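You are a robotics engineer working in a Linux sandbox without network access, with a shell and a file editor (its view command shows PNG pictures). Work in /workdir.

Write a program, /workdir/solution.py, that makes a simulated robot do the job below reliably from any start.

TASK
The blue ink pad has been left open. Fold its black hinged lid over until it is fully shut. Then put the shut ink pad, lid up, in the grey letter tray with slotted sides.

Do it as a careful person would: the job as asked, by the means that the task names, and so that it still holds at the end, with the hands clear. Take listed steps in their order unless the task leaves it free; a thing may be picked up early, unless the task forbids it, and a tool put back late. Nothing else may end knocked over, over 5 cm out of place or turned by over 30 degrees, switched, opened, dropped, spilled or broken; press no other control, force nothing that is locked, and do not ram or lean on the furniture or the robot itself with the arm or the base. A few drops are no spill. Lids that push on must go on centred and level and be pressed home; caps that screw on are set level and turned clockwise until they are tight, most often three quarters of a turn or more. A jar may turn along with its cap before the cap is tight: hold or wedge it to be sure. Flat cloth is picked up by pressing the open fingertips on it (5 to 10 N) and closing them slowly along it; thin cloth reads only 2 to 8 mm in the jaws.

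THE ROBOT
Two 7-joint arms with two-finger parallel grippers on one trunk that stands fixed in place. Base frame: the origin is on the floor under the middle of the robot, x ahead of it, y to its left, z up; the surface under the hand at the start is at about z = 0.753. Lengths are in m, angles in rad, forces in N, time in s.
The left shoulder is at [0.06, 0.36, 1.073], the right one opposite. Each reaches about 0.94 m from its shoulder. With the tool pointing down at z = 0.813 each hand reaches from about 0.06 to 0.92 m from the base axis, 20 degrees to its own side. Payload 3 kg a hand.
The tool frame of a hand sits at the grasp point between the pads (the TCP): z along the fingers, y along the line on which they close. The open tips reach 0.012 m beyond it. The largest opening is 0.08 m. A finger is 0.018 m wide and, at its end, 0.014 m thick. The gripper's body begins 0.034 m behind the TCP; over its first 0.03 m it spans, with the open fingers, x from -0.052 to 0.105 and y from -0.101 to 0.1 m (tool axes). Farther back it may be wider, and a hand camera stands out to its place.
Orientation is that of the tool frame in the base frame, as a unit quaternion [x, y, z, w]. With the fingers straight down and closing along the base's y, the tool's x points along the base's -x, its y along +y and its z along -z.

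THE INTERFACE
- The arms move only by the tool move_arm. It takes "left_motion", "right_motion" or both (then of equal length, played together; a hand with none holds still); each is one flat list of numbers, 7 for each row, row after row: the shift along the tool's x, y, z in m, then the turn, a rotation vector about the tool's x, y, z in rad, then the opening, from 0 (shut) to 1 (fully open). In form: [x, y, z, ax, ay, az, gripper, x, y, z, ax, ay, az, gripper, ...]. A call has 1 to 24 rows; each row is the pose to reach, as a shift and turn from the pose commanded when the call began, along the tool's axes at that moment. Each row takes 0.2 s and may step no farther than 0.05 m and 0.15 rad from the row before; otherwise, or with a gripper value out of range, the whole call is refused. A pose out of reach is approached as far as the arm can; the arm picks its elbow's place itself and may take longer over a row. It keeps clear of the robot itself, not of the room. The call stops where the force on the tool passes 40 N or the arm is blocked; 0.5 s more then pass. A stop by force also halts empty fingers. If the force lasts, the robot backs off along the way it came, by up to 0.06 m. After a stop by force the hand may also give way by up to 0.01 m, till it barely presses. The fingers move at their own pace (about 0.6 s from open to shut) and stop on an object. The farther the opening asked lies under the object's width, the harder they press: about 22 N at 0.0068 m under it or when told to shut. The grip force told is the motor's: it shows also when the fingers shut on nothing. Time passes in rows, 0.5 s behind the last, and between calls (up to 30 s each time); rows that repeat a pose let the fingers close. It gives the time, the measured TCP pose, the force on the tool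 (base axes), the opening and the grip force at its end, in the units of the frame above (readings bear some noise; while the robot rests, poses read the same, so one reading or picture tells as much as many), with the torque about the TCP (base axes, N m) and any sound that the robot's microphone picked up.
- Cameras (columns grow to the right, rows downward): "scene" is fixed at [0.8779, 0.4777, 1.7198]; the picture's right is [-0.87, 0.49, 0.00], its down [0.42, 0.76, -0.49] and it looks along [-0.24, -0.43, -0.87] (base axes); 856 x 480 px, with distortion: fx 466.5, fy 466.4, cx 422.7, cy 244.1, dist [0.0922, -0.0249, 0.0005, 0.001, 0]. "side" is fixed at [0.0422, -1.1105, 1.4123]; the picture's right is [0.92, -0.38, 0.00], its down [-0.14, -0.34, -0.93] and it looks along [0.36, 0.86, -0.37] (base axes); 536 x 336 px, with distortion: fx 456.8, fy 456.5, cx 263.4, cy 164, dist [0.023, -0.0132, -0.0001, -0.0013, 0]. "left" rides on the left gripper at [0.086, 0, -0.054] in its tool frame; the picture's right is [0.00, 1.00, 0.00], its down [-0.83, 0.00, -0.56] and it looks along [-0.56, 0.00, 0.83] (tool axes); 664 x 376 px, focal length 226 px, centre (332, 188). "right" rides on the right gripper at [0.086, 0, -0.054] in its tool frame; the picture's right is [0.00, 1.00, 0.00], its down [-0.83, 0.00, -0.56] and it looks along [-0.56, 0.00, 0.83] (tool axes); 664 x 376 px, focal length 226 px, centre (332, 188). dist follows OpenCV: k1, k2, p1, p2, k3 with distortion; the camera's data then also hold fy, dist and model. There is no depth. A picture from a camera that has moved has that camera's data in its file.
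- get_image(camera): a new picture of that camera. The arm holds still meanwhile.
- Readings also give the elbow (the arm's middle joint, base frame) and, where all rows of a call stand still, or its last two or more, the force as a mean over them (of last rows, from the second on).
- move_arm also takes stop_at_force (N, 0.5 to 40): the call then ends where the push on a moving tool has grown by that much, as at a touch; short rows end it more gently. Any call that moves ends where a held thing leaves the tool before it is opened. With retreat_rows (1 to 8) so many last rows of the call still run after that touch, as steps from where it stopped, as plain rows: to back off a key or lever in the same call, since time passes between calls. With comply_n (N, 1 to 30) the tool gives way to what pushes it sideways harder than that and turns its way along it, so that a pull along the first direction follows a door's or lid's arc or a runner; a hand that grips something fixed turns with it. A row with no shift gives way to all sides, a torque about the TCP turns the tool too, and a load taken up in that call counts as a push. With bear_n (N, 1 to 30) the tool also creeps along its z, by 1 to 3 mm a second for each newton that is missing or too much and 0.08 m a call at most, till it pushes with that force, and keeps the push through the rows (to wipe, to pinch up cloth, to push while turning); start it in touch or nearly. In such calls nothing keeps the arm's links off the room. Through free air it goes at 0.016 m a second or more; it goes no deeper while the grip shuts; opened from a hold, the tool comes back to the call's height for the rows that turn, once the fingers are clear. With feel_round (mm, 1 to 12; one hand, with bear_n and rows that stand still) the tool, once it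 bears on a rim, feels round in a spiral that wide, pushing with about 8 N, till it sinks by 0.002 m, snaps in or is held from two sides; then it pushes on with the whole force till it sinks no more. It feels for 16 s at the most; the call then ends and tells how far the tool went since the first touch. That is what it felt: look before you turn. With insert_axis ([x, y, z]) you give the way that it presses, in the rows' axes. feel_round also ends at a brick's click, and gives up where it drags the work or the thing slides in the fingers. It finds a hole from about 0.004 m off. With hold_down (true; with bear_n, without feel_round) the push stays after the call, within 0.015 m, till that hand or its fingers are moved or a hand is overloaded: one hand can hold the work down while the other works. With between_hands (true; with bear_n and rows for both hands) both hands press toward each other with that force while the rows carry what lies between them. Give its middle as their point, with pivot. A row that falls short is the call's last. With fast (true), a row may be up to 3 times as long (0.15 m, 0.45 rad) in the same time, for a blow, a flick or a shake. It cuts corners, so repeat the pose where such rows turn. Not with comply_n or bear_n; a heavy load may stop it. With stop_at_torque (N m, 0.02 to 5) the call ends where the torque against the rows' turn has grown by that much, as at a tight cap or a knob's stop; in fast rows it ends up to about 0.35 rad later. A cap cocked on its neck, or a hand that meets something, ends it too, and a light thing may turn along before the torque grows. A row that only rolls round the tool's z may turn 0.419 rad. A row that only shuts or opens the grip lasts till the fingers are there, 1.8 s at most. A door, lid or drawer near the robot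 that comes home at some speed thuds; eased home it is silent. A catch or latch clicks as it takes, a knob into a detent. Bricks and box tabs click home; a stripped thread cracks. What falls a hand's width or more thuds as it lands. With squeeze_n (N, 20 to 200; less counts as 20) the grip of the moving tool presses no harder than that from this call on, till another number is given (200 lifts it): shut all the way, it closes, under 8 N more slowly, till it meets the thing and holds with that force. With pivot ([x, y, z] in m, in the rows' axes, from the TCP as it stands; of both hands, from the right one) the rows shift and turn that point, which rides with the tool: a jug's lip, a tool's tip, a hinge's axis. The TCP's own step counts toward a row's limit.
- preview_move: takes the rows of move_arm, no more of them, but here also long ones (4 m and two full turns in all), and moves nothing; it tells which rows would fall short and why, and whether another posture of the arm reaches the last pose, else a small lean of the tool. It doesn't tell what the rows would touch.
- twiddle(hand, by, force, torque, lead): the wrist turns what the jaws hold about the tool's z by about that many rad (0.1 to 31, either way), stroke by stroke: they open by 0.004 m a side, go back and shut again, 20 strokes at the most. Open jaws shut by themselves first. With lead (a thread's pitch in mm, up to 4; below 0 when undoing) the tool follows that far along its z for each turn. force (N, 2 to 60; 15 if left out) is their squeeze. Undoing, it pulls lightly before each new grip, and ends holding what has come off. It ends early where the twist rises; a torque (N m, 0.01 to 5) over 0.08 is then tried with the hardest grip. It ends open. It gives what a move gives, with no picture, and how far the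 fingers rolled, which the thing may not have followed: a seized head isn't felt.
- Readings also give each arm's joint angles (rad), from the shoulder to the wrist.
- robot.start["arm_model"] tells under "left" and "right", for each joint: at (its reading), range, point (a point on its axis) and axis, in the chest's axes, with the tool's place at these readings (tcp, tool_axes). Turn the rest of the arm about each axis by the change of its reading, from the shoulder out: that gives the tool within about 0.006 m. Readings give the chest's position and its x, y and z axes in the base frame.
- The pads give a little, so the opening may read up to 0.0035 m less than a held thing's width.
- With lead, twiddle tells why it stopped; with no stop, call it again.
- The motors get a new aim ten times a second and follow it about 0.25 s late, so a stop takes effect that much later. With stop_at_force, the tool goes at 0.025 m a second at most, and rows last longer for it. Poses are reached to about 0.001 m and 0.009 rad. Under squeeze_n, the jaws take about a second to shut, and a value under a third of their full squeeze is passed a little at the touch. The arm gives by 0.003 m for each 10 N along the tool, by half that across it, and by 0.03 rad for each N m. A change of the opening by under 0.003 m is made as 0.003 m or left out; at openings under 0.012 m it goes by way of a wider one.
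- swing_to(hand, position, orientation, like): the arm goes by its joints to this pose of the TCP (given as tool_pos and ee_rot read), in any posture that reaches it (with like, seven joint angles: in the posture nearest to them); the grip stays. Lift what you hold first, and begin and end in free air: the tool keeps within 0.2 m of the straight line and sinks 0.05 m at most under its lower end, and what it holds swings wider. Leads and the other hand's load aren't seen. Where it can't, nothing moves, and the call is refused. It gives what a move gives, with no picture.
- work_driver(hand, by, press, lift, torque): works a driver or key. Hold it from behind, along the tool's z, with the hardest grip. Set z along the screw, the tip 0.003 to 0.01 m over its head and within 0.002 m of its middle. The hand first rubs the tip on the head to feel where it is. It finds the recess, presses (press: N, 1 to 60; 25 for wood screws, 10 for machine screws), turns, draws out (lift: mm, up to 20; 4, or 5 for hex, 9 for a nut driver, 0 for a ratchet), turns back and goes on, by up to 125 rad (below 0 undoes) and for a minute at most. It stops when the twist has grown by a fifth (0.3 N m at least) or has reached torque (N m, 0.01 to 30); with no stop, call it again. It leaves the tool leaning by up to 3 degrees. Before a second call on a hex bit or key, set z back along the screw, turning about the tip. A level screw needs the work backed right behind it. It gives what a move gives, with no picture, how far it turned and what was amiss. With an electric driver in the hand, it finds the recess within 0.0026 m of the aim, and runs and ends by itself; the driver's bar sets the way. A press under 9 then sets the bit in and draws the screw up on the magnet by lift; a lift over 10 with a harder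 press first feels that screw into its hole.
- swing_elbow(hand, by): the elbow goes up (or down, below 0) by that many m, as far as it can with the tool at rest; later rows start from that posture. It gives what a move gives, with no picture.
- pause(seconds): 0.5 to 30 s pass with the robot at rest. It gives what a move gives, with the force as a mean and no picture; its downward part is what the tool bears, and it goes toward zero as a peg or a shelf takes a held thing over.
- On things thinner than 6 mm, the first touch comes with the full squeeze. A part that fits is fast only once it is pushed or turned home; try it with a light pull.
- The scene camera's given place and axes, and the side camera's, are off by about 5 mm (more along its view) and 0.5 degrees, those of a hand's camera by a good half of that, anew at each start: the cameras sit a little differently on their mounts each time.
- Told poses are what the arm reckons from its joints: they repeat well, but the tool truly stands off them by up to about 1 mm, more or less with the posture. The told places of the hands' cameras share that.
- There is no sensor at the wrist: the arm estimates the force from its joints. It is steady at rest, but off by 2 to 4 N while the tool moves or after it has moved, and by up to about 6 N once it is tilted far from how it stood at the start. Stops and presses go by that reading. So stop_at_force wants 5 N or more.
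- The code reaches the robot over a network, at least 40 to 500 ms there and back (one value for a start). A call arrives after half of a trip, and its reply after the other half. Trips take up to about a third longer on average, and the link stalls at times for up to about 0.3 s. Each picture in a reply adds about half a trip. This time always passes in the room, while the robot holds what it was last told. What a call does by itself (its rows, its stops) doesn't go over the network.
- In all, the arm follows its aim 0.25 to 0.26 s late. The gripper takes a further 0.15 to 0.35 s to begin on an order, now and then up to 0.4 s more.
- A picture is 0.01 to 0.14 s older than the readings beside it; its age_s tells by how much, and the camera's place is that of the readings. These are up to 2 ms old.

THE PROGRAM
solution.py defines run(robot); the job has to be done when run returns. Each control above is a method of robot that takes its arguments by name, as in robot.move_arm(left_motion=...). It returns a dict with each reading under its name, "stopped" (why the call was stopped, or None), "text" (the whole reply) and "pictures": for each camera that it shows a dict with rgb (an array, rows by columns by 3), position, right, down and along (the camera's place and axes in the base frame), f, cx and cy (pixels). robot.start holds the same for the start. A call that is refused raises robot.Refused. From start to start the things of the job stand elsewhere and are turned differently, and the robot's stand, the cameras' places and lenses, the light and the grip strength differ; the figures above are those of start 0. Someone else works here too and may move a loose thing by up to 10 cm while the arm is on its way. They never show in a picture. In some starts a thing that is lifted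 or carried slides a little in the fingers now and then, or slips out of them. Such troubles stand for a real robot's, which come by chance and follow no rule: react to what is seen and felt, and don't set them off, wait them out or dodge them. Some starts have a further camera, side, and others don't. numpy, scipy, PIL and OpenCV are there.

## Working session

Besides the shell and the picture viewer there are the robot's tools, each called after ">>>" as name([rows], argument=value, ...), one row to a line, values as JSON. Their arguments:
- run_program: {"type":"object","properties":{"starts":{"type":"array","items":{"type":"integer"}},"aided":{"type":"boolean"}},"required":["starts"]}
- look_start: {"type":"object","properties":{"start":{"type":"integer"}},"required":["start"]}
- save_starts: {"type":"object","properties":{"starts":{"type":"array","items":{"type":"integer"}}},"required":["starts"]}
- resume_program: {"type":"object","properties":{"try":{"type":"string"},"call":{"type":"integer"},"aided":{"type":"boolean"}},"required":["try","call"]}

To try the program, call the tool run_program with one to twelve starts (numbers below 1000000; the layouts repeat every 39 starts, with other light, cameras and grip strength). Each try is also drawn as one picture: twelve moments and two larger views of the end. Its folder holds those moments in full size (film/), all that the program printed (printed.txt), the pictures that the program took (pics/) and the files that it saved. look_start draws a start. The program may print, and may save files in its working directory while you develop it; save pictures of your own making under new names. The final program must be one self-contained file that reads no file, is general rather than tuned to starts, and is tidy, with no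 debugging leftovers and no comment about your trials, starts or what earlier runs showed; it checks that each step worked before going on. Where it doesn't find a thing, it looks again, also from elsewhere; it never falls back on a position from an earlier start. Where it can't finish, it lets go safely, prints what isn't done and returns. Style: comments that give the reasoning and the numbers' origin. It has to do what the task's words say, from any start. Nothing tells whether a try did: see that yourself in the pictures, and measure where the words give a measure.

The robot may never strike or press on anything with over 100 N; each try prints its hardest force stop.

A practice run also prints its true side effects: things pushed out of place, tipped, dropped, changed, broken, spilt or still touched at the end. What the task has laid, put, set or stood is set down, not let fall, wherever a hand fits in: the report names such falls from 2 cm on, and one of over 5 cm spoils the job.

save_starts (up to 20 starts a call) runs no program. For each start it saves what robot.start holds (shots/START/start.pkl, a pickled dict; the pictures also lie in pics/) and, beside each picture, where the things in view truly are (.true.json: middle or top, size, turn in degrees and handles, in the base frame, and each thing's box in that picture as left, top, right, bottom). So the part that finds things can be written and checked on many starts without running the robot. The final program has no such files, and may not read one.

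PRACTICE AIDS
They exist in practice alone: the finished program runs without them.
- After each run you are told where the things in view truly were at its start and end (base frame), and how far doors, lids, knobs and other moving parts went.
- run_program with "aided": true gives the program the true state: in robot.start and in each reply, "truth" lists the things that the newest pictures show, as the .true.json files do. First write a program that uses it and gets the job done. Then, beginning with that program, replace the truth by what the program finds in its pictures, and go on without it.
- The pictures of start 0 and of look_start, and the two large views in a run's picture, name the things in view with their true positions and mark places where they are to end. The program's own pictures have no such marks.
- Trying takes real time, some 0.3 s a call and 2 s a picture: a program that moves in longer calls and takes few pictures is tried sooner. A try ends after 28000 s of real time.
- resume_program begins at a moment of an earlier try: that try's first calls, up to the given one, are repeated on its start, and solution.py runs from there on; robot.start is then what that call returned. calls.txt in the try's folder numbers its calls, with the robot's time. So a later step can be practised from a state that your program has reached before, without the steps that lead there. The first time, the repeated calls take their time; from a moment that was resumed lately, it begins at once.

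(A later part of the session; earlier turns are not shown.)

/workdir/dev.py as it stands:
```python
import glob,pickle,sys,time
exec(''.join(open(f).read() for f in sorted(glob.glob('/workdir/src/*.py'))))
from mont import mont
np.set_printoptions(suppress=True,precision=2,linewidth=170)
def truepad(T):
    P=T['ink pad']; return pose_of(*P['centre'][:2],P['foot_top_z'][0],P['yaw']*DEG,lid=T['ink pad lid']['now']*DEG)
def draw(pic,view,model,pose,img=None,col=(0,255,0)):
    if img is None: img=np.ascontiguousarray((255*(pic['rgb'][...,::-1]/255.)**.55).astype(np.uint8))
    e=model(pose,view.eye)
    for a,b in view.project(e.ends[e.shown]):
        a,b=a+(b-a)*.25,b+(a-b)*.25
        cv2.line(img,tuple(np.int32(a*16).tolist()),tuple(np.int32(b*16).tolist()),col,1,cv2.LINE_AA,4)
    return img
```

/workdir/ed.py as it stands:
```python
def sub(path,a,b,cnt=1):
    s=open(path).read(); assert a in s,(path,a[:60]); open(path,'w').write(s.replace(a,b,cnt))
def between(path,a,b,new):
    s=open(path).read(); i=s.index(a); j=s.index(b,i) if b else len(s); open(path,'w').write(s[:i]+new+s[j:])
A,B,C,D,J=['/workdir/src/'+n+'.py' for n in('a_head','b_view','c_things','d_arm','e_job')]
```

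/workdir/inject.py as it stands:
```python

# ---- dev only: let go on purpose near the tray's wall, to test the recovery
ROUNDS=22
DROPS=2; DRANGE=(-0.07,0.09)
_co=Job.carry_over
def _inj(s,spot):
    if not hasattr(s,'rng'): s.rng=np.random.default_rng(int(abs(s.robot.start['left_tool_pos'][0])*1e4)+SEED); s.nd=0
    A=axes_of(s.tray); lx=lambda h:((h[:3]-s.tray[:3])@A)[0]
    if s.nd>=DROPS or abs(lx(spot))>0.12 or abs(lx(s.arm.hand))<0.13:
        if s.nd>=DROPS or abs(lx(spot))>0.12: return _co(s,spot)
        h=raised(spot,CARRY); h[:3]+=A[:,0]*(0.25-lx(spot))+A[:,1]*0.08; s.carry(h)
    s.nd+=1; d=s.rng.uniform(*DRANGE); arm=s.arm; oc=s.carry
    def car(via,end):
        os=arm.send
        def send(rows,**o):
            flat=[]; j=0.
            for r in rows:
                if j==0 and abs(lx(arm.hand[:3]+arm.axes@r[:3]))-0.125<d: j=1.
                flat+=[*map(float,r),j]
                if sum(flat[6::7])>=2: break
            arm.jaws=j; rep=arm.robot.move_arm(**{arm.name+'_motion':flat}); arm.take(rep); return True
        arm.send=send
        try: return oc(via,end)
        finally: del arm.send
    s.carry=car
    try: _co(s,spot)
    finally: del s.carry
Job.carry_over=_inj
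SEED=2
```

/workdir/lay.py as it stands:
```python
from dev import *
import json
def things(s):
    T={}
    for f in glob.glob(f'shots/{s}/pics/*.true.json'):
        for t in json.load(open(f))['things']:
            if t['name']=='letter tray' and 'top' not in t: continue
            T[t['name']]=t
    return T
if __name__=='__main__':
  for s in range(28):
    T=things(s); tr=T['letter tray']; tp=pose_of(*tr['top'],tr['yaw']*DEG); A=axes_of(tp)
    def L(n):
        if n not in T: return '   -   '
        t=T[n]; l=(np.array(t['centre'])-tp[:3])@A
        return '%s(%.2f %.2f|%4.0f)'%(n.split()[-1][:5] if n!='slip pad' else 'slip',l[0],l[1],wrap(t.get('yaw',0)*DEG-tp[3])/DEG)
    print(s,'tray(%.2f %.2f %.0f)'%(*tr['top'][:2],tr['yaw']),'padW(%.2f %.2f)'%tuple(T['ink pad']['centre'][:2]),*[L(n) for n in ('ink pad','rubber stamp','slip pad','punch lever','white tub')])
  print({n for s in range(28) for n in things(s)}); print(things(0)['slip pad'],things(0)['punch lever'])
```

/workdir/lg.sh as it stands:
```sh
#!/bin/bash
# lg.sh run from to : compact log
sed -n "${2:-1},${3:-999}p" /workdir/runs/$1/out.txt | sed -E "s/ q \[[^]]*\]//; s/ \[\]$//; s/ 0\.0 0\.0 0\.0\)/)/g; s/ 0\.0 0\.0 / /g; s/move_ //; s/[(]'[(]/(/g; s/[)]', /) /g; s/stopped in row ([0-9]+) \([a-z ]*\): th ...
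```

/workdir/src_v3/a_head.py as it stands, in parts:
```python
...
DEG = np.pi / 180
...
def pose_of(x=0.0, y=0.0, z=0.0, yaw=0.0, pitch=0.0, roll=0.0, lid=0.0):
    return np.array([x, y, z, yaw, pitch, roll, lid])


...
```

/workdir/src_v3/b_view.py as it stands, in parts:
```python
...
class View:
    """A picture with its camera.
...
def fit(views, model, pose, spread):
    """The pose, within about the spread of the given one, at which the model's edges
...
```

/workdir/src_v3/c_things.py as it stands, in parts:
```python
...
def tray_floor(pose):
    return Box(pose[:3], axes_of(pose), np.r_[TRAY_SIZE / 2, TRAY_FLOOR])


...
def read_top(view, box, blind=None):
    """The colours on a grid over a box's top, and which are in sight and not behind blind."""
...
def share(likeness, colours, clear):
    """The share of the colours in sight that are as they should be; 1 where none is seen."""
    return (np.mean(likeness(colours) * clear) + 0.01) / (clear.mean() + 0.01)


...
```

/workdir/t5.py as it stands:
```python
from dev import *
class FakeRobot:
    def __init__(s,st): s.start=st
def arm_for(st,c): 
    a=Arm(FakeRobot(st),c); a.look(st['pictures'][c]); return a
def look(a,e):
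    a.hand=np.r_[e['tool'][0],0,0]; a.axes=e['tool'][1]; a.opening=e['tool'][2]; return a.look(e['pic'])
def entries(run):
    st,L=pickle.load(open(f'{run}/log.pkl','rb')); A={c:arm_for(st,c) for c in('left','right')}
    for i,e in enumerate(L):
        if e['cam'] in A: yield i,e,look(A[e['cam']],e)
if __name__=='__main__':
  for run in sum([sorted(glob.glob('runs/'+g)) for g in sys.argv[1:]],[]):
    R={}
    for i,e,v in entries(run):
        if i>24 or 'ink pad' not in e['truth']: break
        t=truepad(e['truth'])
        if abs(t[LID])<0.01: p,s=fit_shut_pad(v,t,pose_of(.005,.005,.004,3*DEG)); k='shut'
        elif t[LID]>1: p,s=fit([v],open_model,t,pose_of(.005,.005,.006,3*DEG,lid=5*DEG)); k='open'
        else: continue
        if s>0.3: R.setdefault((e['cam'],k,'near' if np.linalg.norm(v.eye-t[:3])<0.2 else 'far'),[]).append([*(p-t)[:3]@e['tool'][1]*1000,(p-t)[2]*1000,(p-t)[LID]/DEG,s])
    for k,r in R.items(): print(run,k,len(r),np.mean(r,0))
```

>>> run_program(starts=[100,86,133,81,93,103,88,97], aided=true)

```text
start 100: the program crashed; ended at 81 s after 31 calls; force stops 0; side effects: none; picture: runs/020_start100/film.png
truly, at the start (base frame, m): ink pad lid middle [0.364, -0.115, 0.792], turned to 125.2 degrees (shut 0.0, open 178.0); ink pad middle [0.367, -0.178, 0.762], turned 3.0 degrees; letter tray top [0.851, 0.217, 0.759], turned -170.0 degrees; rubber stamp middle [0.535, 0.165, 0.794], turned -93.0 degrees; loose job slip middle [0.566, 0.037, 0.756], its own corners [[0.524, 0.087, 0.755], [0.533, -0.018, 0.755], [0.607, -0.012, 0.755], [0.598, 0.093, 0.756]], 100% lying open; slip pad middle [0.667, 0.079, 0.759], turned -78.0 degrees; loose order slip middle [0.647, 0.284, 0.756], its own corners [[0.604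, 0.331, 0.755], [0.618, 0.227, 0.755], [0.691, 0.236, 0.755], [0.677, 0.341, 0.755]], 100% lying open; white tub middle [0.693, -0.406, 0.805], turned -169.0 degrees; paper scrap middle [0.555, -0.296, 0.758], turned -173.0 degrees; pen middle [0.578, -0.193, 0.76], turned -98.0 degrees; eraser middle [0.689, -0.245, 0.761], turned -153.0 degrees; pencil middle [0.618, -0.198, 0.759], turned -89.0 degrees; letter tray middle [0.851, 0.217, 0.788], turned -170.0 degrees; paper scrap middle [0.773, -0.27, 0.757], turned -133.0 degrees; hand brush middle [0.745, -0.539, 0.773], turned -173.0 degrees; punch lever middle [0.877, -0.037, 0.81], turned to -0.0 degrees (shut 0.0, open 17.0)
truly, at the end (base frame, m): ink pad lid middle [0.369, -0.184, 0.772], turned to -0.0 degrees (shut 0.0, open 178.0); ink pad middle [0.369, -0.184, 0.762], turned 3.0 degrees; letter tray top [0.851, 0.217, 0.759], turned -170.0 degrees; pen middle [0.578, -0.193, 0.76], turned -98.0 degrees; paper scrap middle [0.555, -0.296, 0.758], turned -173.0 degrees; pencil middle [0.618, -0.198, 0.759], turned -89.0 degrees; loose job slip middle [0.566, 0.037, 0.756], its own corners [[0.524, 0.087, 0.755], [0.533, -0.018, 0.755], [0.607, -0.012, 0.755], [0.598, 0.093, 0.756]], 100% lying open; eraser middle [0.689, -0.245, 0.761], turned -153.0 degrees; rubber stamp middle [0.535, 0.165, 0.794], turned -93.0 degrees; white tub middle [0.693, -0.406, 0.805], turned -169.0 degrees; slip pad middle [0.667, 0.079, 0.759], turned -78.0 degrees; paper scrap middle [0.773, -0.27, 0.757], turned -133.0 degrees
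truly, parts that move: ink pad lid turns from 0 (shut) to 178 (open) degrees: 125.2 at the start, -0 to 125.2 on the way, -0 at the end; punch lever turns from 0 (shut) to 17 (open) degrees: -0 at the start, -0 to -0 on the way, -0 at the end
Looking again: it found no way there; nothing moved.
Traceback (most recent call last):
  File "solution.py", line 1443, in run
    try: _run(Rb())
         ~~~~^^^^^^
  File "solution.py", line 1389, in run
    job.work()
    ~~~~~~~~^^
  File "solution.py", line 1378, in work
    if self.next_step():
       ~~~~~~~~~~~~~~^^
  File "solution.py", line 1362, in next_step
    self.move_pad()
    ~~~~~~~~~~~~~^^
  File "solution.py", line 1333, in move_pad
    self.put_in_tray(levelled(plan[0], hold), spot)
    ~~~~~~~~~~~~~~~~^^^^^^^^^^^^^^^^^^^^^^^^^^^^^^^
  File "solution.py", line 1435, in w
    try: r=o(s,*a,**k)
           ~^^^^^^^^^^
  File "solution.py", line 1272, in put_in_tray
    self.carry_over(spot)
    ~~~~~~~~~~~~~~~^^^^^^
  File "solution.py", line 1470, in _inj
    try: _co(s,spot)
         ~~~^^^^^^^^
  File "solution.py", line 1251, in carry_over
    if not self.carry(hand_at(via, *end[3:]), end, step=0.03) or not alike(end, self.arm.hand, 0.012):
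           ~~~~~~~~~~^^^^^^^^^^^^^^^^^^^^^^^^^^^^^^^^^^^^^^^^
TypeError: _inj.<locals>.car() got an unexpected keyword argument 'step'

start 86: the program crashed; ended at 185 s after 63 calls; force stops 0; side effects: none; picture: runs/020_start86/film.png
truly, at the start (base frame, m): ink pad lid middle [0.46, -0.113, 0.796], turned to 125.2 degrees (shut 0.0, open 178.0); ink pad middle [0.417, -0.16, 0.766], turned -42.0 degrees; letter tray top [0.896, 0.094, 0.763], turned -171.0 degrees; rubber stamp middle [0.579, 0.047, 0.798], turned -94.0 degrees; loose order slip middle [0.693, 0.164, 0.76], its own corners [[0.65, 0.211, 0.759], [0.662, 0.107, 0.759], [0.735, 0.116, 0.759], [0.723, 0.22, 0.759]], 100% lying open; pen middle [0.615, -0.311, 0.764], turned -99.0 degrees; paper scrap middle [0.59, -0.415, 0.762], turned -174.0 degrees; pencil middle [0.655, -0.317, 0.763], turned -90.0 degrees; eraser middle [0.725, -0.366, 0.765], turned -154.0 degrees; slip pad middle [0.708, -0.041, 0.763], turned -79.0 degrees; loose job slip middle [0.607, -0.081, 0.76], its own corners [[0.566, -0.031, 0.759], [0.573, -0.136, 0.759], [0.647, -0.131, 0.759], [0.64, -0.026, 0.759]], 100% lying open; white tub middle [0.727, -0.526, 0.809], turned -170.0 degrees; letter tray middle [0.896, 0.094, 0.792], turned -171.0 degrees; paper scrap middle [0.809, -0.392, 0.761], turned -134.0 degrees
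truly, at the end (base frame, m): ink pad lid middle [0.413, -0.166, 0.776], turned to -0.0 degrees (shut 0.0, open 178.0); ink pad middle [0.413, -0.166, 0.766], turned -42.0 degrees; letter tray top [0.896, 0.094, 0.763], turned -171.0 degrees; loose job slip middle [0.607, -0.081, 0.76], its own corners [[0.566, -0.031, 0.759], [0.573, -0.136, 0.759], [0.647, -0.131, 0.759], [0.64, -0.026, 0.759]], 100% lying open; pen middle [0.615, -0.311, 0.764], turned -99.0 degrees; rubber stamp middle [0.579, 0.047, 0.798], turned -94.0 degrees; pencil middle [0.655, -0.317, 0.763], turned -90.0 degrees; paper scrap middle [0.59, -0.415, 0.762], turned -174.0 degrees; slip pad middle [0.708, -0.041, 0.763], turned -79.0 degrees; eraser middle [0.725, -0.366, 0.765], turned -154.0 degrees; loose order slip middle [0.693, 0.164, 0.76], its own corners [[0.65, 0.211, 0.759], [0.662, 0.107, 0.759], [0.735, 0.116, 0.759], [0.723, 0.22, 0.759]], 100% lying open
truly, parts that move: ink pad lid turns from 0 (shut) to 178 (open) degrees: 125.2 at the start, -0 to 125.2 on the way, -0 at the end; punch lever turns from 0 (shut) to 17 (open) degrees: -0 at the start, -0 to -0 on the way, -0 at the end; punch pins slides from 0 (shut) to 9 (open) mm: -0 at the start, -0 to -0 on the way, -0 at the end
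Traceback (most recent call last):
  File "solution.py", line 1443, in run
    try: _run(Rb())
         ~~~~^^^^^^
  File "solution.py", line 1389, in run
    job.work()
    ~~~~~~~~^^
  File "solution.py", line 1378, in work
    if self.next_step():
       ~~~~~~~~~~~~~~^^
  File "solution.py", line 1362, in next_step
    self.move_pad()
    ~~~~~~~~~~~~~^^
  File "solution.py", line 1333, in move_pad
    self.put_in_tray(levelled(plan[0], hold), spot)
    ~~~~~~~~~~~~~~~~^^^^^^^^^^^^^^^^^^^^^^^^^^^^^^^
  File "solution.py", line 1435, in w
    try: r=o(s,*a,**k)
           ~^^^^^^^^^^
  File "solution.py", line 1272, in put_in_tray
    self.carry_over(spot)
    ~~~~~~~~~~~~~~~^^^^^^
  File "solution.py", line 1470, in _inj
    try: _co(s,spot)
         ~~~^^^^^^^^
  File "solution.py", line 1251, in carry_over
    if not self.carry(hand_at(via, *end[3:]), end, step=0.03) or not alike(end, self.arm.hand, 0.012):
           ~~~~~~~~~~^^^^^^^^^^^^^^^^^^^^^^^^^^^^^^^^^^^^^^^^
TypeError: _inj.<locals>.car() got an unexpected keyword argument 'step'

start 133: the program crashed; ended at 106 s after 40 calls; force stops 0; side effects: none; picture: runs/020_start133/film.png
truly, at the start (base frame, m): ink pad lid middle [0.425, -0.403, 0.783], turned to 125.2 degrees (shut 0.0, open 178.0); ink pad middle [0.414, -0.34, 0.754], turned -170.0 degrees; letter tray top [0.901, -0.068, 0.751], turned 176.0 degrees; rubber stamp middle [0.581, -0.046, 0.786], turned -107.0 degrees; paper scrap middle [0.492, -0.498, 0.75], turned 173.0 degrees; loose job slip middle [0.581, -0.176, 0.747], its own corners [[0.552, -0.119, 0.747], [0.536, -0.223, 0.747], [0.609, -0.234, 0.747], [0.625, -0.13, 0.747]], 100% lying open; pen middle [0.539, -0.403, 0.752], turned -112.0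 degrees; pencil middle [0.577, -0.418, 0.751], turned -103.0 degrees; slip pad middle [0.689, -0.159, 0.751], turned -92.0 degrees; white tub middle [0.602, -0.637, 0.797], turned 177.0 degrees; eraser middle [0.635, -0.48, 0.753], turned -167.0 degrees
truly, at the end (base frame, m): ink pad lid middle [0.415, -0.337, 0.763], turned to -0.0 degrees (shut 0.0, open 178.0); ink pad middle [0.415, -0.337, 0.754], turned -171.0 degrees; letter tray top [0.901, -0.068, 0.751], turned 176.0 degrees; pen middle [0.539, -0.403, 0.752], turned -112.0 degrees; paper scrap middle [0.492, -0.498, 0.75], turned 173.0 degrees; pencil middle [0.577, -0.418, 0.751], turned -103.0 degrees; loose job slip middle [0.581, -0.176, 0.747], its own corners [[0.552, -0.119, 0.747], [0.536, -0.223, 0.747], [0.609, -0.234, 0.747], [0.625, -0.13, 0.747]], 100% lying open; eraser middle [0.635, -0.48, 0.753], turned -167.0 degrees; slip pad middle [0.689, -0.159, 0.751], turned -92.0 degrees; rubber stamp middle [0.581, -0.046, 0.786], turned -107.0 degrees; white tub middle [0.602, -0.637, 0.797], turned 177.0 degrees; paper scrap middle [0.711, -0.524, 0.748], turned -147.0 degrees; marker pen middle [0.797, -0.474, 0.756], turned -172.0 degrees
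truly, parts that move: ink pad lid turns from 0 (shut) to 178 (open) degrees: 125.2 at the start, -0 to 125.2 on the way, -0 at the end; punch lever turns from 0 (shut) to 17 (open) degrees: -0 at the start, -0 to -0 on the way, -0 at the end
Looking again: the ink pad slipped out of the fingers.
Traceback (most recent call last):
  File "solution.py", line 1443, in run
    try: _run(Rb())
         ~~~~^^^^^^
  File "solution.py", line 1389, in run
    job.work()
    ~~~~~~~~^^
  File "solution.py", line 1378, in work
    if self.next_step():
       ~~~~~~~~~~~~~~^^
  File "solution.py", line 1362, in next_step
    self.move_pad()
    ~~~~~~~~~~~~~^^
  File "solution.py", line 1333, in move_pad
    self.put_in_tray(levelled(plan[0], hold), spot)
    ~~~~~~~~~~~~~~~~^^^^^^^^^^^^^^^^^^^^^^^^^^^^^^^
  File "solution.py", line 1435, in w
    try: r=o(s,*a,**k)
           ~^^^^^^^^^^
  File "solution.py", line 1272, in put_in_tray
    self.carry_over(spot)
    ~~~~~~~~~~~~~~~^^^^^^
  File "solution.py", line 1470, in _inj
    try: _co(s,spot)
         ~~~^^^^^^^^
  File "solution.py", line 1251, in carry_over
    if not self.carry(hand_at(via, *end[3:]), end, step=0.03) or not alike(end, self.arm.hand, 0.012):
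           ~~~~~~~~~~^^^^^^^^^^^^^^^^^^^^^^^^^^^^^^^^^^^^^^^^
TypeError: _inj.<locals>.car() got an unexpected keyword argument 'step'

start 81: the program crashed; ended at 79 s after 27 calls; force stops 0; side effects: none; picture: runs/020_start81/film.png
truly, at the start (base frame, m): ink pad lid middle [0.409, -0.166, 0.784], turned to 125.2 degrees (shut 0.0, open 178.0); ink pad middle [0.387, -0.106, 0.754], turned -160.0 degrees; letter tray top [0.934, 0.12, 0.751], turned 176.0 degrees; paper scrap middle [0.528, -0.311, 0.75], turned 173.0 degrees; pen middle [0.574, -0.216, 0.753], turned -112.0 degrees; pencil middle [0.612, -0.23, 0.751], turned -103.0 degrees; rubber stamp middle [0.615, 0.142, 0.786], turned -107.0 degrees; eraser middle [0.671, -0.292, 0.753], turned -167.0 degrees; white tub middle [0.637, -0.45, 0.798], turned 177.0 degrees; loose order slip middle [0.751, 0.232, 0.748], its own corners [[0.719, 0.288, 0.748], [0.709, 0.183, 0.748], [0.783, 0.176, 0.748], [0.793, 0.281, 0.748]], 100% lying open; loose job slip middle [0.615, 0.011, 0.748], its own corners [[0.586, 0.068, 0.748], [0.57, -0.035, 0.748], [0.644, -0.046, 0.748], [0.659, 0.057, 0.748]], 100% lying open; slip pad middle [0.723, 0.029, 0.751], turned -92.0 degrees; paper scrap middle [0.746, -0.336, 0.749], turned -147.0 degrees; hand brush middle [0.657, -0.591, 0.765], turned 173.0 degrees; paper scrap middle [0.473, -0.622, 0.749], turned 172.0 degrees; letter tray middle [0.934, 0.12, 0.78], turned 176.0 degrees
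truly, at the end (base frame, m): ink pad lid middle [0.386, -0.102, 0.764], turned to -0.0 degrees (shut 0.0, open 178.0); ink pad middle [0.386, -0.102, 0.754], turned -160.0 degrees; letter tray top [0.934, 0.12, 0.751], turned 176.0 degrees; pen middle [0.574, -0.216, 0.753], turned -112.0 degrees; paper scrap middle [0.528, -0.311, 0.75], turned 173.0 degrees; loose job slip middle [0.615, 0.011, 0.748], its own corners [[0.586, 0.068, 0.748], [0.57, -0.035, 0.748], [0.644, -0.046, 0.748], [0.659, 0.057, 0.748]], 100% lying open; pencil middle [0.612, -0.23, 0.751], turned -103.0 degrees; rubber stamp middle [0.615, 0.142, 0.786], turned -107.0 degrees; eraser middle [0.671, -0.292, 0.753], turned -167.0 degrees; slip pad middle [0.723, 0.029, 0.751], turned -92.0 degrees; white tub middle [0.637, -0.45, 0.798], turned 177.0 degrees; paper scrap middle [0.746, -0.336, 0.749], turned -147.0 degrees
truly, parts that move: ink pad lid turns from 0 (shut) to 178 (open) degrees: 125.2 at the start, -0 to 125.2 on the way, -0 at the end
Traceback (most recent call last):
  File "solution.py", line 1443, in run
    try: _run(Rb())
         ~~~~^^^^^^
  File "solution.py", line 1389, in run
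    job.work()
    ~~~~~~~~^^
  File "solution.py", line 1378, in work
    if self.next_step():
       ~~~~~~~~~~~~~~^^
  File "solution.py", line 1362, in next_step
    self.move_pad()
    ~~~~~~~~~~~~~^^
  File "solution.py", line 1333, in move_pad
    self.put_in_tray(levelled(plan[0], hold), spot)
    ~~~~~~~~~~~~~~~~^^^^^^^^^^^^^^^^^^^^^^^^^^^^^^^
  File "solution.py", line 1435, in w
    try: r=o(s,*a,**k)
           ~^^^^^^^^^^
  File "solution.py", line 1272, in put_in_tray
    self.carry_over(spot)
    ~~~~~~~~~~~~~~~^^^^^^
  File "solution.py", line 1470, in _inj
    try: _co(s,spot)
         ~~~^^^^^^^^
  File "solution.py", line 1251, in carry_over
    if not self.carry(hand_at(via, *end[3:]), end, step=0.03) or not alike(end, self.arm.hand, 0.012):
           ~~~~~~~~~~^^^^^^^^^^^^^^^^^^^^^^^^^^^^^^^^^^^^^^^^
TypeError: _inj.<locals>.car() got an unexpected keyword argument 'step'

start 93: the program crashed; ended at 89 s after 37 calls; force stops 0; side effects: none; picture: runs/020_start93/film.png
truly, at the start (base frame, m): ink pad lid middle [0.661, -0.151, 0.779], turned to 125.2 degrees (shut 0.0, open 178.0); ink pad middle [0.6, -0.171, 0.75], turned -72.0 degrees; letter tray top [0.937, 0.307, 0.747], turned -137.0 degrees; rubber stamp middle [0.703, 0.088, 0.782], turned -60.0 degrees; loose order slip middle [0.73, 0.249, 0.743], its own corners [[0.668, 0.264, 0.743], [0.737, 0.185, 0.743], [0.793, 0.234, 0.743], [0.723, 0.313, 0.743]], 100% lying open; loose job slip middle [0.799, -0.002, 0.743], its own corners [[0.737, 0.017, 0.743], [0.803, -0.066, 0.743], [0.861, -0.02, 0.743], [0.795, 0.063, 0.743]], 100% lying open; slip pad middle [0.86, 0.09, 0.747], turned -45.0 degrees
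truly, at the end (base frame, m): ink pad lid middle [0.541, -0.099, 0.759], turned to -0.0 degrees (shut 0.0, open 178.0); ink pad middle [0.541, -0.099, 0.75], turned -96.0 degrees; letter tray top [0.937, 0.307, 0.747], turned -137.0 degrees; rubber stamp middle [0.703, 0.088, 0.782], turned -60.0 degrees; loose job slip middle [0.799, -0.002, 0.743], its own corners [[0.737, 0.017, 0.743], [0.803, -0.066, 0.743], [0.861, -0.02, 0.743], [0.795, 0.063, 0.743]], 100% lying open; slip pad middle [0.86, 0.09, 0.747], turned -45.0 degrees; loose order slip middle [0.73, 0.249, 0.743], its own corners [[0.668, 0.264, 0.743], [0.737, 0.185, 0.743], [0.793, 0.234, 0.743], [0.723, 0.313, 0.743]], 100% lying open; pen middle [0.937, -0.186, 0.748], turned -65.0 degrees; pencil middle [0.974, -0.168, 0.746], turned -56.0 degrees
truly, parts that move: ink pad lid turns from 0 (shut) to 178 (open) degrees: 125.2 at the start, -0 to 125.5 on the way, -0 at the end
Looking again: the ink pad is not where it was.
Traceback (most recent call last):
  File "solution.py", line 1443, in run
    try: _run(Rb())
         ~~~~^^^^^^
  File "solution.py", line 1389, in run
    job.work()
    ~~~~~~~~^^
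  File "solution.py", line 1378, in work
    if self.next_step():
       ~~~~~~~~~~~~~~^^
  File "solution.py", line 1362, in next_step
    self.move_pad()
    ~~~~~~~~~~~~~^^
  File "solution.py", line 1333, in move_pad
    self.put_in_tray(levelled(plan[0], hold), spot)
    ~~~~~~~~~~~~~~~~^^^^^^^^^^^^^^^^^^^^^^^^^^^^^^^
  File "solution.py", line 1435, in w
    try: r=o(s,*a,**k)
           ~^^^^^^^^^^
  File "solution.py", line 1272, in put_in_tray
    self.carry_over(spot)
    ~~~~~~~~~~~~~~~^^^^^^
  File "solution.py", line 1470, in _inj
    try: _co(s,spot)
         ~~~^^^^^^^^
  File "solution.py", line 1251, in carry_over
    if not self.carry(hand_at(via, *end[3:]), end, step=0.03) or not alike(end, self.arm.hand, 0.012):
           ~~~~~~~~~~^^^^^^^^^^^^^^^^^^^^^^^^^^^^^^^^^^^^^^^^
TypeError: _inj.<locals>.car() got an unexpected keyword argument 'step'

start 103: the program crashed; ended at 76 s after 27 calls; force stops 0; side effects: none; picture: runs/020_start103/film.png
truly, at the start (base frame, m): ink pad lid middle [0.369, -0.115, 0.785], turned to 125.2 degrees (shut 0.0, open 178.0); ink pad middle [0.432, -0.107, 0.755], turned 97.0 degrees; letter tray top [0.898, 0.063, 0.752], turned -179.0 degrees; paper scrap middle [0.523, -0.396, 0.751], turned 178.0 degrees; pen middle [0.562, -0.298, 0.753], turned -107.0 degrees; pencil middle [0.602, -0.31, 0.752], turned -98.0 degrees; white tub middle [0.642, -0.527, 0.798], turned -178.0 degrees; eraser middle [0.664, -0.367, 0.754], turned -162.0 degrees; loose order slip middle [0.707, 0.161, 0.749], its own corners [[0.672, 0.215, 0.749], [0.669, 0.11, 0.749], [0.743, 0.108, 0.749], [0.746, 0.213, 0.749]], 100% lying open; rubber stamp middle [0.578, 0.062, 0.787], turned -102.0 degrees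; paper scrap middle [0.743, -0.406, 0.75], turned -143.0 degrees; hand brush middle [0.672, -0.666, 0.766], turned 178.0 degrees; marker pen middle [0.825, -0.349, 0.757], turned -167.0 degrees; slip pad middle [0.694, -0.043, 0.752], turned -87.0 degrees; box lid middle [0.779, 0.543, 0.828], turned -92.0 degrees; loose job slip middle [0.587, -0.069, 0.749], its own corners [[0.555, -0.014, 0.749], [0.546, -0.118, 0.749], [0.62, -0.124, 0.749], [0.628, -0.019, 0.749]], 100% lying open
truly, at the end (base frame, m): ink pad lid middle [0.44, -0.105, 0.765], turned to -0.0 degrees (shut 0.0, open 178.0); ink pad middle [0.44, -0.105, 0.755], turned 98.0 degrees; letter tray top [0.898, 0.063, 0.752], turned -179.0 degrees; loose job slip middle [0.587, -0.069, 0.749], its own corners [[0.555, -0.014, 0.749], [0.546, -0.118, 0.749], [0.62, -0.124, 0.749], [0.628, -0.019, 0.749]], 100% lying open; rubber stamp middle [0.578, 0.062, 0.787], turned -102.0 degrees; pen middle [0.562, -0.298, 0.753], turned -107.0 degrees; pencil middle [0.602, -0.31, 0.752], turned -98.0 degrees; slip pad middle [0.694, -0.043, 0.752], turned -87.0 degrees; paper scrap middle [0.523, -0.396, 0.751], turned 178.0 degrees; eraser middle [0.664, -0.367, 0.754], turned -162.0 degrees; loose order slip middle [0.707, 0.161, 0.749], its own corners [[0.672, 0.215, 0.749], [0.669, 0.11, 0.749], [0.743, 0.108, 0.749], [0.746, 0.213, 0.749]], 100% lying open; paper scrap middle [0.743, -0.406, 0.75], turned -143.0 degrees
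truly, parts that move: ink pad lid turns from 0 (shut) to 178 (open) degrees: 125.2 at the start, -0 to 125.2 on the way, -0 at the end; punch lever turns from 0 (shut) to 17 (open) degrees: -0 at the start, -0 to -0 on the way, -0 at the end
Traceback (most recent call last):
  File "solution.py", line 1443, in run
    try: _run(Rb())
         ~~~~^^^^^^
  File "solution.py", line 1389, in run
    job.work()
    ~~~~~~~~^^
  File "solution.py", line 1378, in work
    if self.next_step():
       ~~~~~~~~~~~~~~^^
  File "solution.py", line 1362, in next_step
    self.move_pad()
    ~~~~~~~~~~~~~^^
  File "solution.py", line 1333, in move_pad
    self.put_in_tray(levelled(plan[0], hold), spot)
    ~~~~~~~~~~~~~~~~^^^^^^^^^^^^^^^^^^^^^^^^^^^^^^^
  File "solution.py", line 1435, in w
    try: r=o(s,*a,**k)
           ~^^^^^^^^^^
  File "solution.py", line 1272, in put_in_tray
    self.carry_over(spot)
    ~~~~~~~~~~~~~~~^^^^^^
  File "solution.py", line 1470, in _inj
    try: _co(s,spot)
         ~~~^^^^^^^^
  File "solution.py", line 1251, in carry_over
    if not self.carry(hand_at(via, *end[3:]), end, step=0.03) or not alike(end, self.arm.hand, 0.012):
           ~~~~~~~~~~^^^^^^^^^^^^^^^^^^^^^^^^^^^^^^^^^^^^^^^^
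TypeError: _inj.<locals>.car() got an unexpected keyword argument 'step'

start 88: the program crashed; ended at 98 s after 37 calls; force stops 0; side effects: none; picture: runs/020_start88/film.png
truly, at the start (base frame, m): ink pad lid middle [0.371, -0.213, 0.792], turned to 125.2 degrees (shut 0.0, open 178.0); ink pad middle [0.416, -0.168, 0.762], turned 135.0 degrees; letter tray top [0.884, 0.159, 0.759], turned -175.0 degrees; rubber stamp middle [0.564, 0.133, 0.794], turned -98.0 degrees; paper scrap middle [0.546, -0.329, 0.758], turned -178.0 degrees; white tub middle [0.675, -0.449, 0.806], turned -174.0 degrees; loose job slip middle [0.584, 0.003, 0.756], its own corners [[0.547, 0.056, 0.756], [0.547, -0.049, 0.756], [0.621, -0.049, 0.756], [0.621, 0.056, 0.756]], 100% lying open; pen middle [0.577, -0.227, 0.761], turned -103.0 degrees; slip pad middle [0.688, 0.037, 0.759], turned -83.0 degrees; pencil middle [0.618, -0.236, 0.759], turned -94.0 degrees; loose order slip middle [0.686, 0.242, 0.756], its own corners [[0.646, 0.292, 0.756], [0.651, 0.188, 0.756], [0.725, 0.191, 0.756], [0.72, 0.296, 0.756]], 100% lying open; eraser middle [0.685, -0.288, 0.761], turned -158.0 degrees; hand brush middle [0.716, -0.586, 0.773], turned -178.0 degrees; paper scrap middle [0.539, -0.644, 0.757], turned -179.0 degrees; paper scrap middle [0.766, -0.32, 0.757], turned -138.0 degrees; letter tray middle [0.884, 0.159, 0.788], turned -175.0 degrees
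truly, at the end (base frame, m): ink pad lid middle [0.503, -0.189, 0.772], turned to -0.0 degrees (shut 0.0, open 178.0); ink pad middle [0.503, -0.189, 0.762], turned 113.0 degrees; letter tray top [0.884, 0.159, 0.759], turned -175.0 degrees; pen middle [0.577, -0.227, 0.761], turned -103.0 degrees; pencil middle [0.618, -0.236, 0.759], turned -94.0 degrees; paper scrap middle [0.546, -0.329, 0.758], turned -178.0 degrees; loose job slip middle [0.584, 0.003, 0.756], its own corners [[0.547, 0.056, 0.756], [0.547, -0.049, 0.756], [0.621, -0.049, 0.756], [0.621, 0.056, 0.756]], 100% lying open; eraser middle [0.685, -0.288, 0.761], turned -158.0 degrees; slip pad middle [0.688, 0.037, 0.759], turned -83.0 degrees; paper scrap middle [0.766, -0.32, 0.757], turned -138.0 degrees; white tub middle [0.675, -0.449, 0.806], turned -174.0 degrees; rubber stamp middle [0.564, 0.133, 0.794], turned -98.0 degrees; marker pen middle [0.844, -0.258, 0.765], turned -163.0 degrees; punch lever middle [0.889, -0.097, 0.811], turned to -0.0 degrees (shut 0.0, open 17.0); hole punch middle [0.89, -0.096, 0.775], turned -86.0 degrees; punch pins middle [0.899, -0.096, 0.789], slid to -0.0 (shut 0.0, open 0.009)
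truly, parts that move: ink pad lid turns from 0 (shut) to 178 (open) degrees: 125.2 at the start, -0 to 125.6 on the way, -0 at the end; punch lever turns from 0 (shut) to 17 (open) degrees: -0 at the start, -0 to -0 on the way, -0 at the end; punch pins slides from 0 (shut) to 9 (open) mm: -0 at the start, -0 to -0 on the way, -0 at the end
Looking again: the ink pad is not where it was.
Traceback (most recent call last):
  File "solution.py", line 1443, in run
    try: _run(Rb())
         ~~~~^^^^^^
  File "solution.py", line 1389, in run
    job.work()
    ~~~~~~~~^^
  File "solution.py", line 1378, in work
    if self.next_step():
       ~~~~~~~~~~~~~~^^
  File "solution.py", line 1362, in next_step
    self.move_pad()
    ~~~~~~~~~~~~~^^
  File "solution.py", line 1333, in move_pad
    self.put_in_tray(levelled(plan[0], hold), spot)
    ~~~~~~~~~~~~~~~~^^^^^^^^^^^^^^^^^^^^^^^^^^^^^^^
  File "solution.py", line 1435, in w
    try: r=o(s,*a,**k)
           ~^^^^^^^^^^
  File "solution.py", line 1272, in put_in_tray
    self.carry_over(spot)
    ~~~~~~~~~~~~~~~^^^^^^
  File "solution.py", line 1470, in _inj
    try: _co(s,spot)
         ~~~^^^^^^^^
  File "solution.py", line 1251, in carry_over
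    if not self.carry(hand_at(via, *end[3:]), end, step=0.03) or not alike(end, self.arm.hand, 0.012):
           ~~~~~~~~~~^^^^^^^^^^^^^^^^^^^^^^^^^^^^^^^^^^^^^^^^
TypeError: _inj.<locals>.car() got an unexpected keyword argument 'step'

start 97: the program crashed; ended at 79 s after 27 calls; force stops 0; side effects: none; picture: runs/020_start97/film.png
truly, at the start (base frame, m): ink pad lid middle [0.485, -0.127, 0.789], turned to 125.2 degrees (shut 0.0, open 178.0); ink pad middle [0.459, -0.07, 0.76], turned -155.0 degrees; letter tray top [0.922, 0.13, 0.757], turned 178.0 degrees; paper scrap middle [0.528, -0.314, 0.756], turned 175.0 degrees; pen middle [0.572, -0.217, 0.758], turned -110.0 degrees; pencil middle [0.611, -0.23, 0.757], turned -101.0 degrees; eraser middle [0.671, -0.29, 0.759], turned -165.0 degrees; white tub middle [0.642, -0.449, 0.803], turned 179.0 degrees; rubber stamp middle [0.602, 0.142, 0.792], turned -105.0 degrees; paper scrap middle [0.748, -0.332, 0.754], turned -145.0 degrees; loose job slip middle [0.606, 0.011, 0.754], its own corners [[0.576, 0.068, 0.753], [0.563, -0.037, 0.753], [0.637, -0.045, 0.753], [0.649, 0.059, 0.753]], 100% lying open; marker pen middle [0.832, -0.279, 0.762], turned -170.0 degrees; hand brush middle [0.666, -0.589, 0.771], turned 175.0 degrees; slip pad middle [0.714, 0.032, 0.757], turned -90.0 degrees; loose order slip middle [0.736, 0.236, 0.753], its own corners [[0.702, 0.291, 0.753], [0.695, 0.186, 0.753], [0.769, 0.181, 0.753], [0.776, 0.286, 0.753]], 100% lying open; punch lever middle [0.896, -0.125, 0.808], turned to -0.0 degrees (shut 0.0, open 17.0)
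truly, at the end (base frame, m): ink pad lid middle [0.457, -0.066, 0.769], turned to -0.0 degrees (shut 0.0, open 178.0); ink pad middle [0.457, -0.066, 0.76], turned -155.0 degrees; letter tray top [0.922, 0.13, 0.757], turned 178.0 degrees; loose job slip middle [0.606, 0.011, 0.754], its own corners [[0.576, 0.068, 0.753], [0.563, -0.037, 0.753], [0.637, -0.045, 0.753], [0.649, 0.059, 0.753]], 100% lying open; pen middle [0.572, -0.217, 0.758], turned -110.0 degrees; pencil middle [0.611, -0.23, 0.757], turned -101.0 degrees; rubber stamp middle [0.602, 0.142, 0.792], turned -105.0 degrees; paper scrap middle [0.528, -0.314, 0.756], turned 175.0 degrees; slip pad middle [0.714, 0.032, 0.757], turned -90.0 degrees; eraser middle [0.671, -0.29, 0.759], turned -165.0 degrees; paper scrap middle [0.748, -0.332, 0.754], turned -145.0 degrees; loose order slip middle [0.736, 0.236, 0.753], its own corners [[0.702, 0.291, 0.753], [0.695, 0.186, 0.753], [0.769, 0.181, 0.753], [0.776, 0.286, 0.753]], 100% lying open; white tub middle [0.642, -0.449, 0.803], turned 179.0 degrees; marker pen middle [0.832, -0.279, 0.762], turned -170.0 degrees; paper scrap middle [0.459, -0.67, 0.755], turned 155.0 degrees; paper scrap middle [0.483, -0.626, 0.755], turned 174.0 degrees
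truly, parts that move: ink pad lid turns from 0 (shut) to 178 (open) degrees: 125.2 at the start, -0 to 125.2 on the way, -0 at the end; punch lever turns from 0 (shut) to 17 (open) degrees: -0 at the start, -0 to -0 on the way, -0 at the end; punch pins slides from 0 (shut) to 9 (open) mm: -0 at the start, -0 to -0 on the way, -0 at the end
Traceback (most recent call last):
  File "solution.py", line 1443, in run
    try: _run(Rb())
         ~~~~^^^^^^
  File "solution.py", line 1389, in run
    job.work()
    ~~~~~~~~^^
  File "solution.py", line 1378, in work
    if self.next_step():
       ~~~~~~~~~~~~~~^^
  File "solution.py", line 1362, in next_step
    self.move_pad()
    ~~~~~~~~~~~~~^^
  File "solution.py", line 1333, in move_pad
    self.put_in_tray(levelled(plan[0], hold), spot)
    ~~~~~~~~~~~~~~~~^^^^^^^^^^^^^^^^^^^^^^^^^^^^^^^
  File "solution.py", line 1435, in w
    try: r=o(s,*a,**k)
           ~^^^^^^^^^^
  File "solution.py", line 1272, in put_in_tray
    self.carry_over(spot)
    ~~~~~~~~~~~~~~~^^^^^^
  File "solution.py", line 1470, in _inj
    try: _co(s,spot)
         ~~~^^^^^^^^
  File "solution.py", line 1251, in carry_over
    if not self.carry(hand_at(via, *end[3:]), end, step=0.03) or not alike(end, self.arm.hand, 0.012):
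           ~~~~~~~~~~^^^^^^^^^^^^^^^^^^^^^^^^^^^^^^^^^^^^^^^^
TypeError: _inj.<locals>.car() got an unexpected keyword argument 'step'
```

```bash
cd /workdir && python3 - <<'EOF'
from ed import *
sub('inject.py','def car(via,end):','def car(via,end,**kw):'); sub('inject.py','oc(via,end)','oc(via,end,**kw)')
EOF
grep -n -B6 -A8 'no way' runs/020_start100/out.txt | cut -c1-210 | head -20; echo; ./lg.sh 020_start86 1 200 | grep -E 'PIC|\*' | cut -c1-140 | head -24
```

```text
3 PIC 0 left TRUE [0.417, -0.16] z0.759 y-42.0 t0 lid125.2
   * search_open_pad pad_in_view [(0.4183 -0.1600 0.7523 317.5 126.1) 0.54)]
   * search_shut_pad pad_in_view [(0.4695 -0.0977 0.7504 137.1) 0.18)]
   * search_tray find_tray [(0.8927 0.0874 0.7674 188.8) 0.56), (0.8923 0.0953 0.7593 188.6) 0.33), (0.8985 0.0932 0.7583 187.6) 0.31)]
6 PIC 1 left TRUE [0.417, -0.16] z0.759 y-42.0 t0 lid125.2
   * search_tray seek_tray [(0.8958 0.0915 0.7607 188.7) 0.31)]
9 PIC 2 left TRUE [0.417, -0.16] z0.759 y-42.0 t0 lid125.2
   * search_tray seek_tray [(0.4190 -0.3536 0.7530 5.6) 0.18)]
11 PIC 3 left TRUE [0.417, -0.16] z0.759 y-42.0 t0 lid125.2
   * search_tray seek_tray [(0.0859 0.1028 0.7525 243.5) 0.1)]
13 PIC 4 left TRUE [0.417, -0.16] z0.759 y-42.0 t0 lid125.2
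   * search_tray seek_tray [(0.0669 0.1572 0.7533 270.3) 0.13)]
16 PIC 5 right TRUE [0.417, -0.16] z0.759 y-42.0 t0 lid125.2
   * search_tray seek_tray [(0.5856 -0.5466 0.7550 281.0) 0.08)]
19 PIC 6 left TRUE [0.417, -0.16] z0.759 y-42.0 t0 lid125.2
   * search_tray seek_tray [(0.4287 0.1670 0.7503 88.4) 0.11)]
22 PIC 7 right TRUE [0.417, -0.16] z0.759 y-42.0 t0 lid125.2
   * search_tray seek_tray [(0.5708 -0.3804 0.7560 99.0) 0.09)]
24 PIC 8 right TRUE [0.417, -0.16] z0.759 y-42.0 t0 lid125.2
   * search_tray seek_tray [(0.8320 0.0755 0.7519 186.4) 0.2)]
27 PIC 9 left TRUE [0.417, -0.16] z0.759 y-42.0 t0 lid125.2
   * search_tray seek_tray [(0.5738 0.0684 0.7575 103.4) 0.13)]
30 PIC 10 right TRUE [0.417, -0.16] z0.759 y-42.0 t0 lid125.2
   * search_tray seek_tray [(0.7487 -0.5713 0.7557 278.2) 0.24)]
```

```bash
cd /workdir; ./lg.sh 020_start100 1 30 | grep -v '^   \*' | head -8 | cut -c1-120; sed -n 1,4p runs/020_start100/out.txt | grep -o 'q \[[^]]*\]'; cat > t26.py <<'EOF'
from t5 import *
from lay import things
R=[]
for s in [*range(28),*range(78,106),117,118,120,123,125,130,132,133,136,140,142,144]:
    S=pickle.load(open(f'shots/{s}/start.pkl','rb')); tr=things(s)['letter tray']; t=pose_of(*tr['top'],tr['yaw']*DEG)-pose_of(z=.004)
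    for c in('scene','left','right'):
        v=View(S['pictures'][c]); col,cl=read_top(v,tray_floor(t)._replace(half=np.array([.08,.13,.004])))
        if cl.mean()>.5: R.append((s,c,share(like_tray,col,cl),*np.median(col[cl],0)))
for c in('scene','left'):
    a=np.array([r[2:] for r in R if r[1]==c]); print(c,len(a)); print(np.percentile(a,[0,5,50,95,100],0))
print([(r[0],np.round(r[2:],2).tolist()) for r in R if r[1]=='left' and r[2]<.7])
for i,e,v in entries('runs/020_start86'):
    if i==1:
        tr=things(86)['letter tray']; t=pose_of(*tr['top'],tr['yaw']*DEG)-pose_of(z=.004)
        col,cl=read_top(v,tray_floor(t)); print(np.percentile(col[cl],[10,50,90],0),fit([v],tray_model,t,pose_of(.01,.01,.003,.04))[1]); cv2.imwrite('v/a.png',e['pic']['rgb'][...,::-1]); break
EOF
python3 t26.py
```

```text
1 6.1 r [0.2263, -0.6455, 1.1531] F [-0.9, 0.3, -1.3] 0.0799
2 9.1 l [0.4002, -0.1753, 0.9227] F [0.4, 1.5, -1.7] 0.0799
3 PIC 0 left TRUE [0.367, -0.178] z0.755 y3.0 t0 lid125.2
>> fold_lid
4 22.8 l [0.3628, -0.0637, 0.8936] F [0.8, -1.2, -2.1] 0.002
5 PIC 1 left TRUE [0.367, -0.178] z0.755 y3.0 t0 lid125.2
6 28.2 l [0.362, -0.063, 0.8066] F [1.7, 1.1, -0.8] 0.002
7 30.9 l [0.3653, -0.1247, 0.839] F [-0.3, 2.1, -2.9] 0.002
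q [-0.567, -0.789, -0.36, 2.512, -0.26, 1.398, 0.265]
q [0.677, 0.527, 0.318, 1.731, 0.063, 1.058, 0.934]
scene 68
[[ 0.48 -0.31  0.04 -0.09]
 [ 0.81 -0.19  0.1  -0.01]
 [ 1.    0.19  0.15  0.05]
 [ 1.    0.45  0.21  0.11]
 [ 1.    0.72  0.23  0.13]]
left 68
[[ 0.42 -0.2   0.04 -0.09]
 [ 0.72 -0.05  0.11  0.  ]
 [ 1.    0.29  0.15  0.05]
 [ 1.    0.6   0.2   0.12]
 [ 1.    0.69  0.22  0.19]]
[(86, [0.51, 0.04, 0.22, 0.19]), (93, [0.69, 0.24, 0.15, 0.02]), (130, [0.56, 0.06, 0.22, 0.17]), (133, [0.42, 0.57, 0.04, -0.09])]
[[0.   0.19 0.14]
 [0.12 0.23 0.19]
 [0.45 0.25 0.22]] 0.6529351107196406
```

View /workdir/v/a.png

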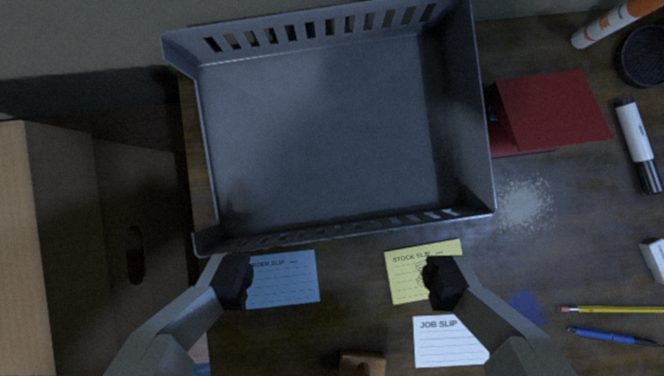

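```bash
cd /workdir && cat > t27.py <<'EOF'
from t5 import *
from lay import things
np.set_printoptions(precision=3)
R={}
for s in [*range(28),*range(78,106),117,118,120,123,125,130,132,133,136,140,142,144]:
    S=pickle.load(open(f'shots/{s}/start.pkl','rb')); tr=things(s)['letter tray']; t=pose_of(*tr['top'],tr['yaw']*DEG)-pose_of(z=.004)
    for c in('scene','left','right','side'):
        if c not in S['pictures']: continue
        v=View(S['pictures'][c]); col,cl=read_top(v,tray_floor(t)._replace(half=np.array([.08,.13,.004])))
        if cl.mean()<.5: continue
        P=v.pixels.reshape(-1,3)[::7]; L=P[:,0]; br=P[L>np.percentile(L,50)]; cool=br[:,1]+br[:,2]
        R.setdefault(c,[]).append([np.median(col[cl],0)[1:],np.median(P,0)[1:],P.mean(0)[1:],np.median(P[L>np.percentile(L,90)],0)[1:],np.percentile(br,80,0)[1:],np.percentile(br,90,0)[1:],np.percentile(P,75,0)[1:]])
for c,a in R.items():
    a=np.array(a); print(c,len(a),'tray',a[:,0].mean(0),'sd',a[:,0].std(0))
    for k,n in enumerate(('median','mean','top10','br80','br90','p75'),1):
        d=a[:,0]-a[:,k]; print('  ',n,'ref',a[:,k].mean(0),'resid sd',d.std(0),'max',abs(d-d.mean(0)).max(0))
EOF
python3 t27.py
```

```text
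scene 68 tray [0.153 0.045] sd [0.033 0.042]
   median ref [ 0.01  -0.028] resid sd [0.037 0.02 ] max [0.116 0.055]
   mean ref [ 0.021 -0.01 ] resid sd [0.026 0.022] max [0.067 0.057]
   top10 ref [0.111 0.022] resid sd [0.057 0.037] max [0.128 0.099]
   br80 ref [0.141 0.035] resid sd [0.039 0.026] max [0.109 0.083]
   br90 ref [0.174 0.055] resid sd [0.034 0.023] max [0.097 0.07 ]
   p75 ref [0.149 0.037] resid sd [0.036 0.023] max [0.098 0.069]
left 68 tray [0.15  0.051] sd [0.031 0.042]
   median ref [-0.071 -0.088] resid sd [0.018 0.026] max [0.036 0.079]
   mean ref [-0.074 -0.09 ] resid sd [0.022 0.022] max [0.052 0.063]
   top10 ref [-0.093 -0.075] resid sd [0.144 0.094] max [0.23  0.148]
   br80 ref [0.095 0.011] resid sd [0.036 0.029] max [0.112 0.061]
   br90 ref [0.153 0.052] resid sd [0.031 0.027] max [0.155 0.11 ]
   p75 ref [ 0.04 -0.02] resid sd [0.028 0.021] max [0.066 0.048]
right 67 tray [0.14  0.047] sd [0.032 0.034]
   median ref [-0.021 -0.041] resid sd [0.061 0.026] max [0.146 0.064]
   mean ref [-0.038 -0.028] resid sd [0.062 0.061] max [0.14  0.136]
   top10 ref [0.155 0.049] resid sd [0.048 0.026] max [0.207 0.063]
   br80 ref [0.191 0.065] resid sd [0.075 0.037] max [0.208 0.115]
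   br90 ref [0.241 0.118] resid sd [0.099 0.083] max [0.19 0.25]
   p75 ref [0.163 0.065] resid sd [0.11  0.098] max [0.228 0.248]
side 68 tray [0.134 0.035] sd [0.066 0.05 ]
   median ref [-0.042 -0.035] resid sd [0.063 0.041] max [0.344 0.233]
   mean ref [-0.031  0.043] resid sd [0.06  0.143] max [0.288 0.414]
   top10 ref [0.138 0.046] resid sd [0.092 0.048] max [0.349 0.179]
   br80 ref [0.148 0.048] resid sd [0.071 0.044] max [0.26 0.18]
   br90 ref [0.187 0.07 ] resid sd [0.069 0.04 ] max [0.256 0.177]
   p75 ref [0.122 0.047] resid sd [0.067 0.045] max [0.273 0.197]
```

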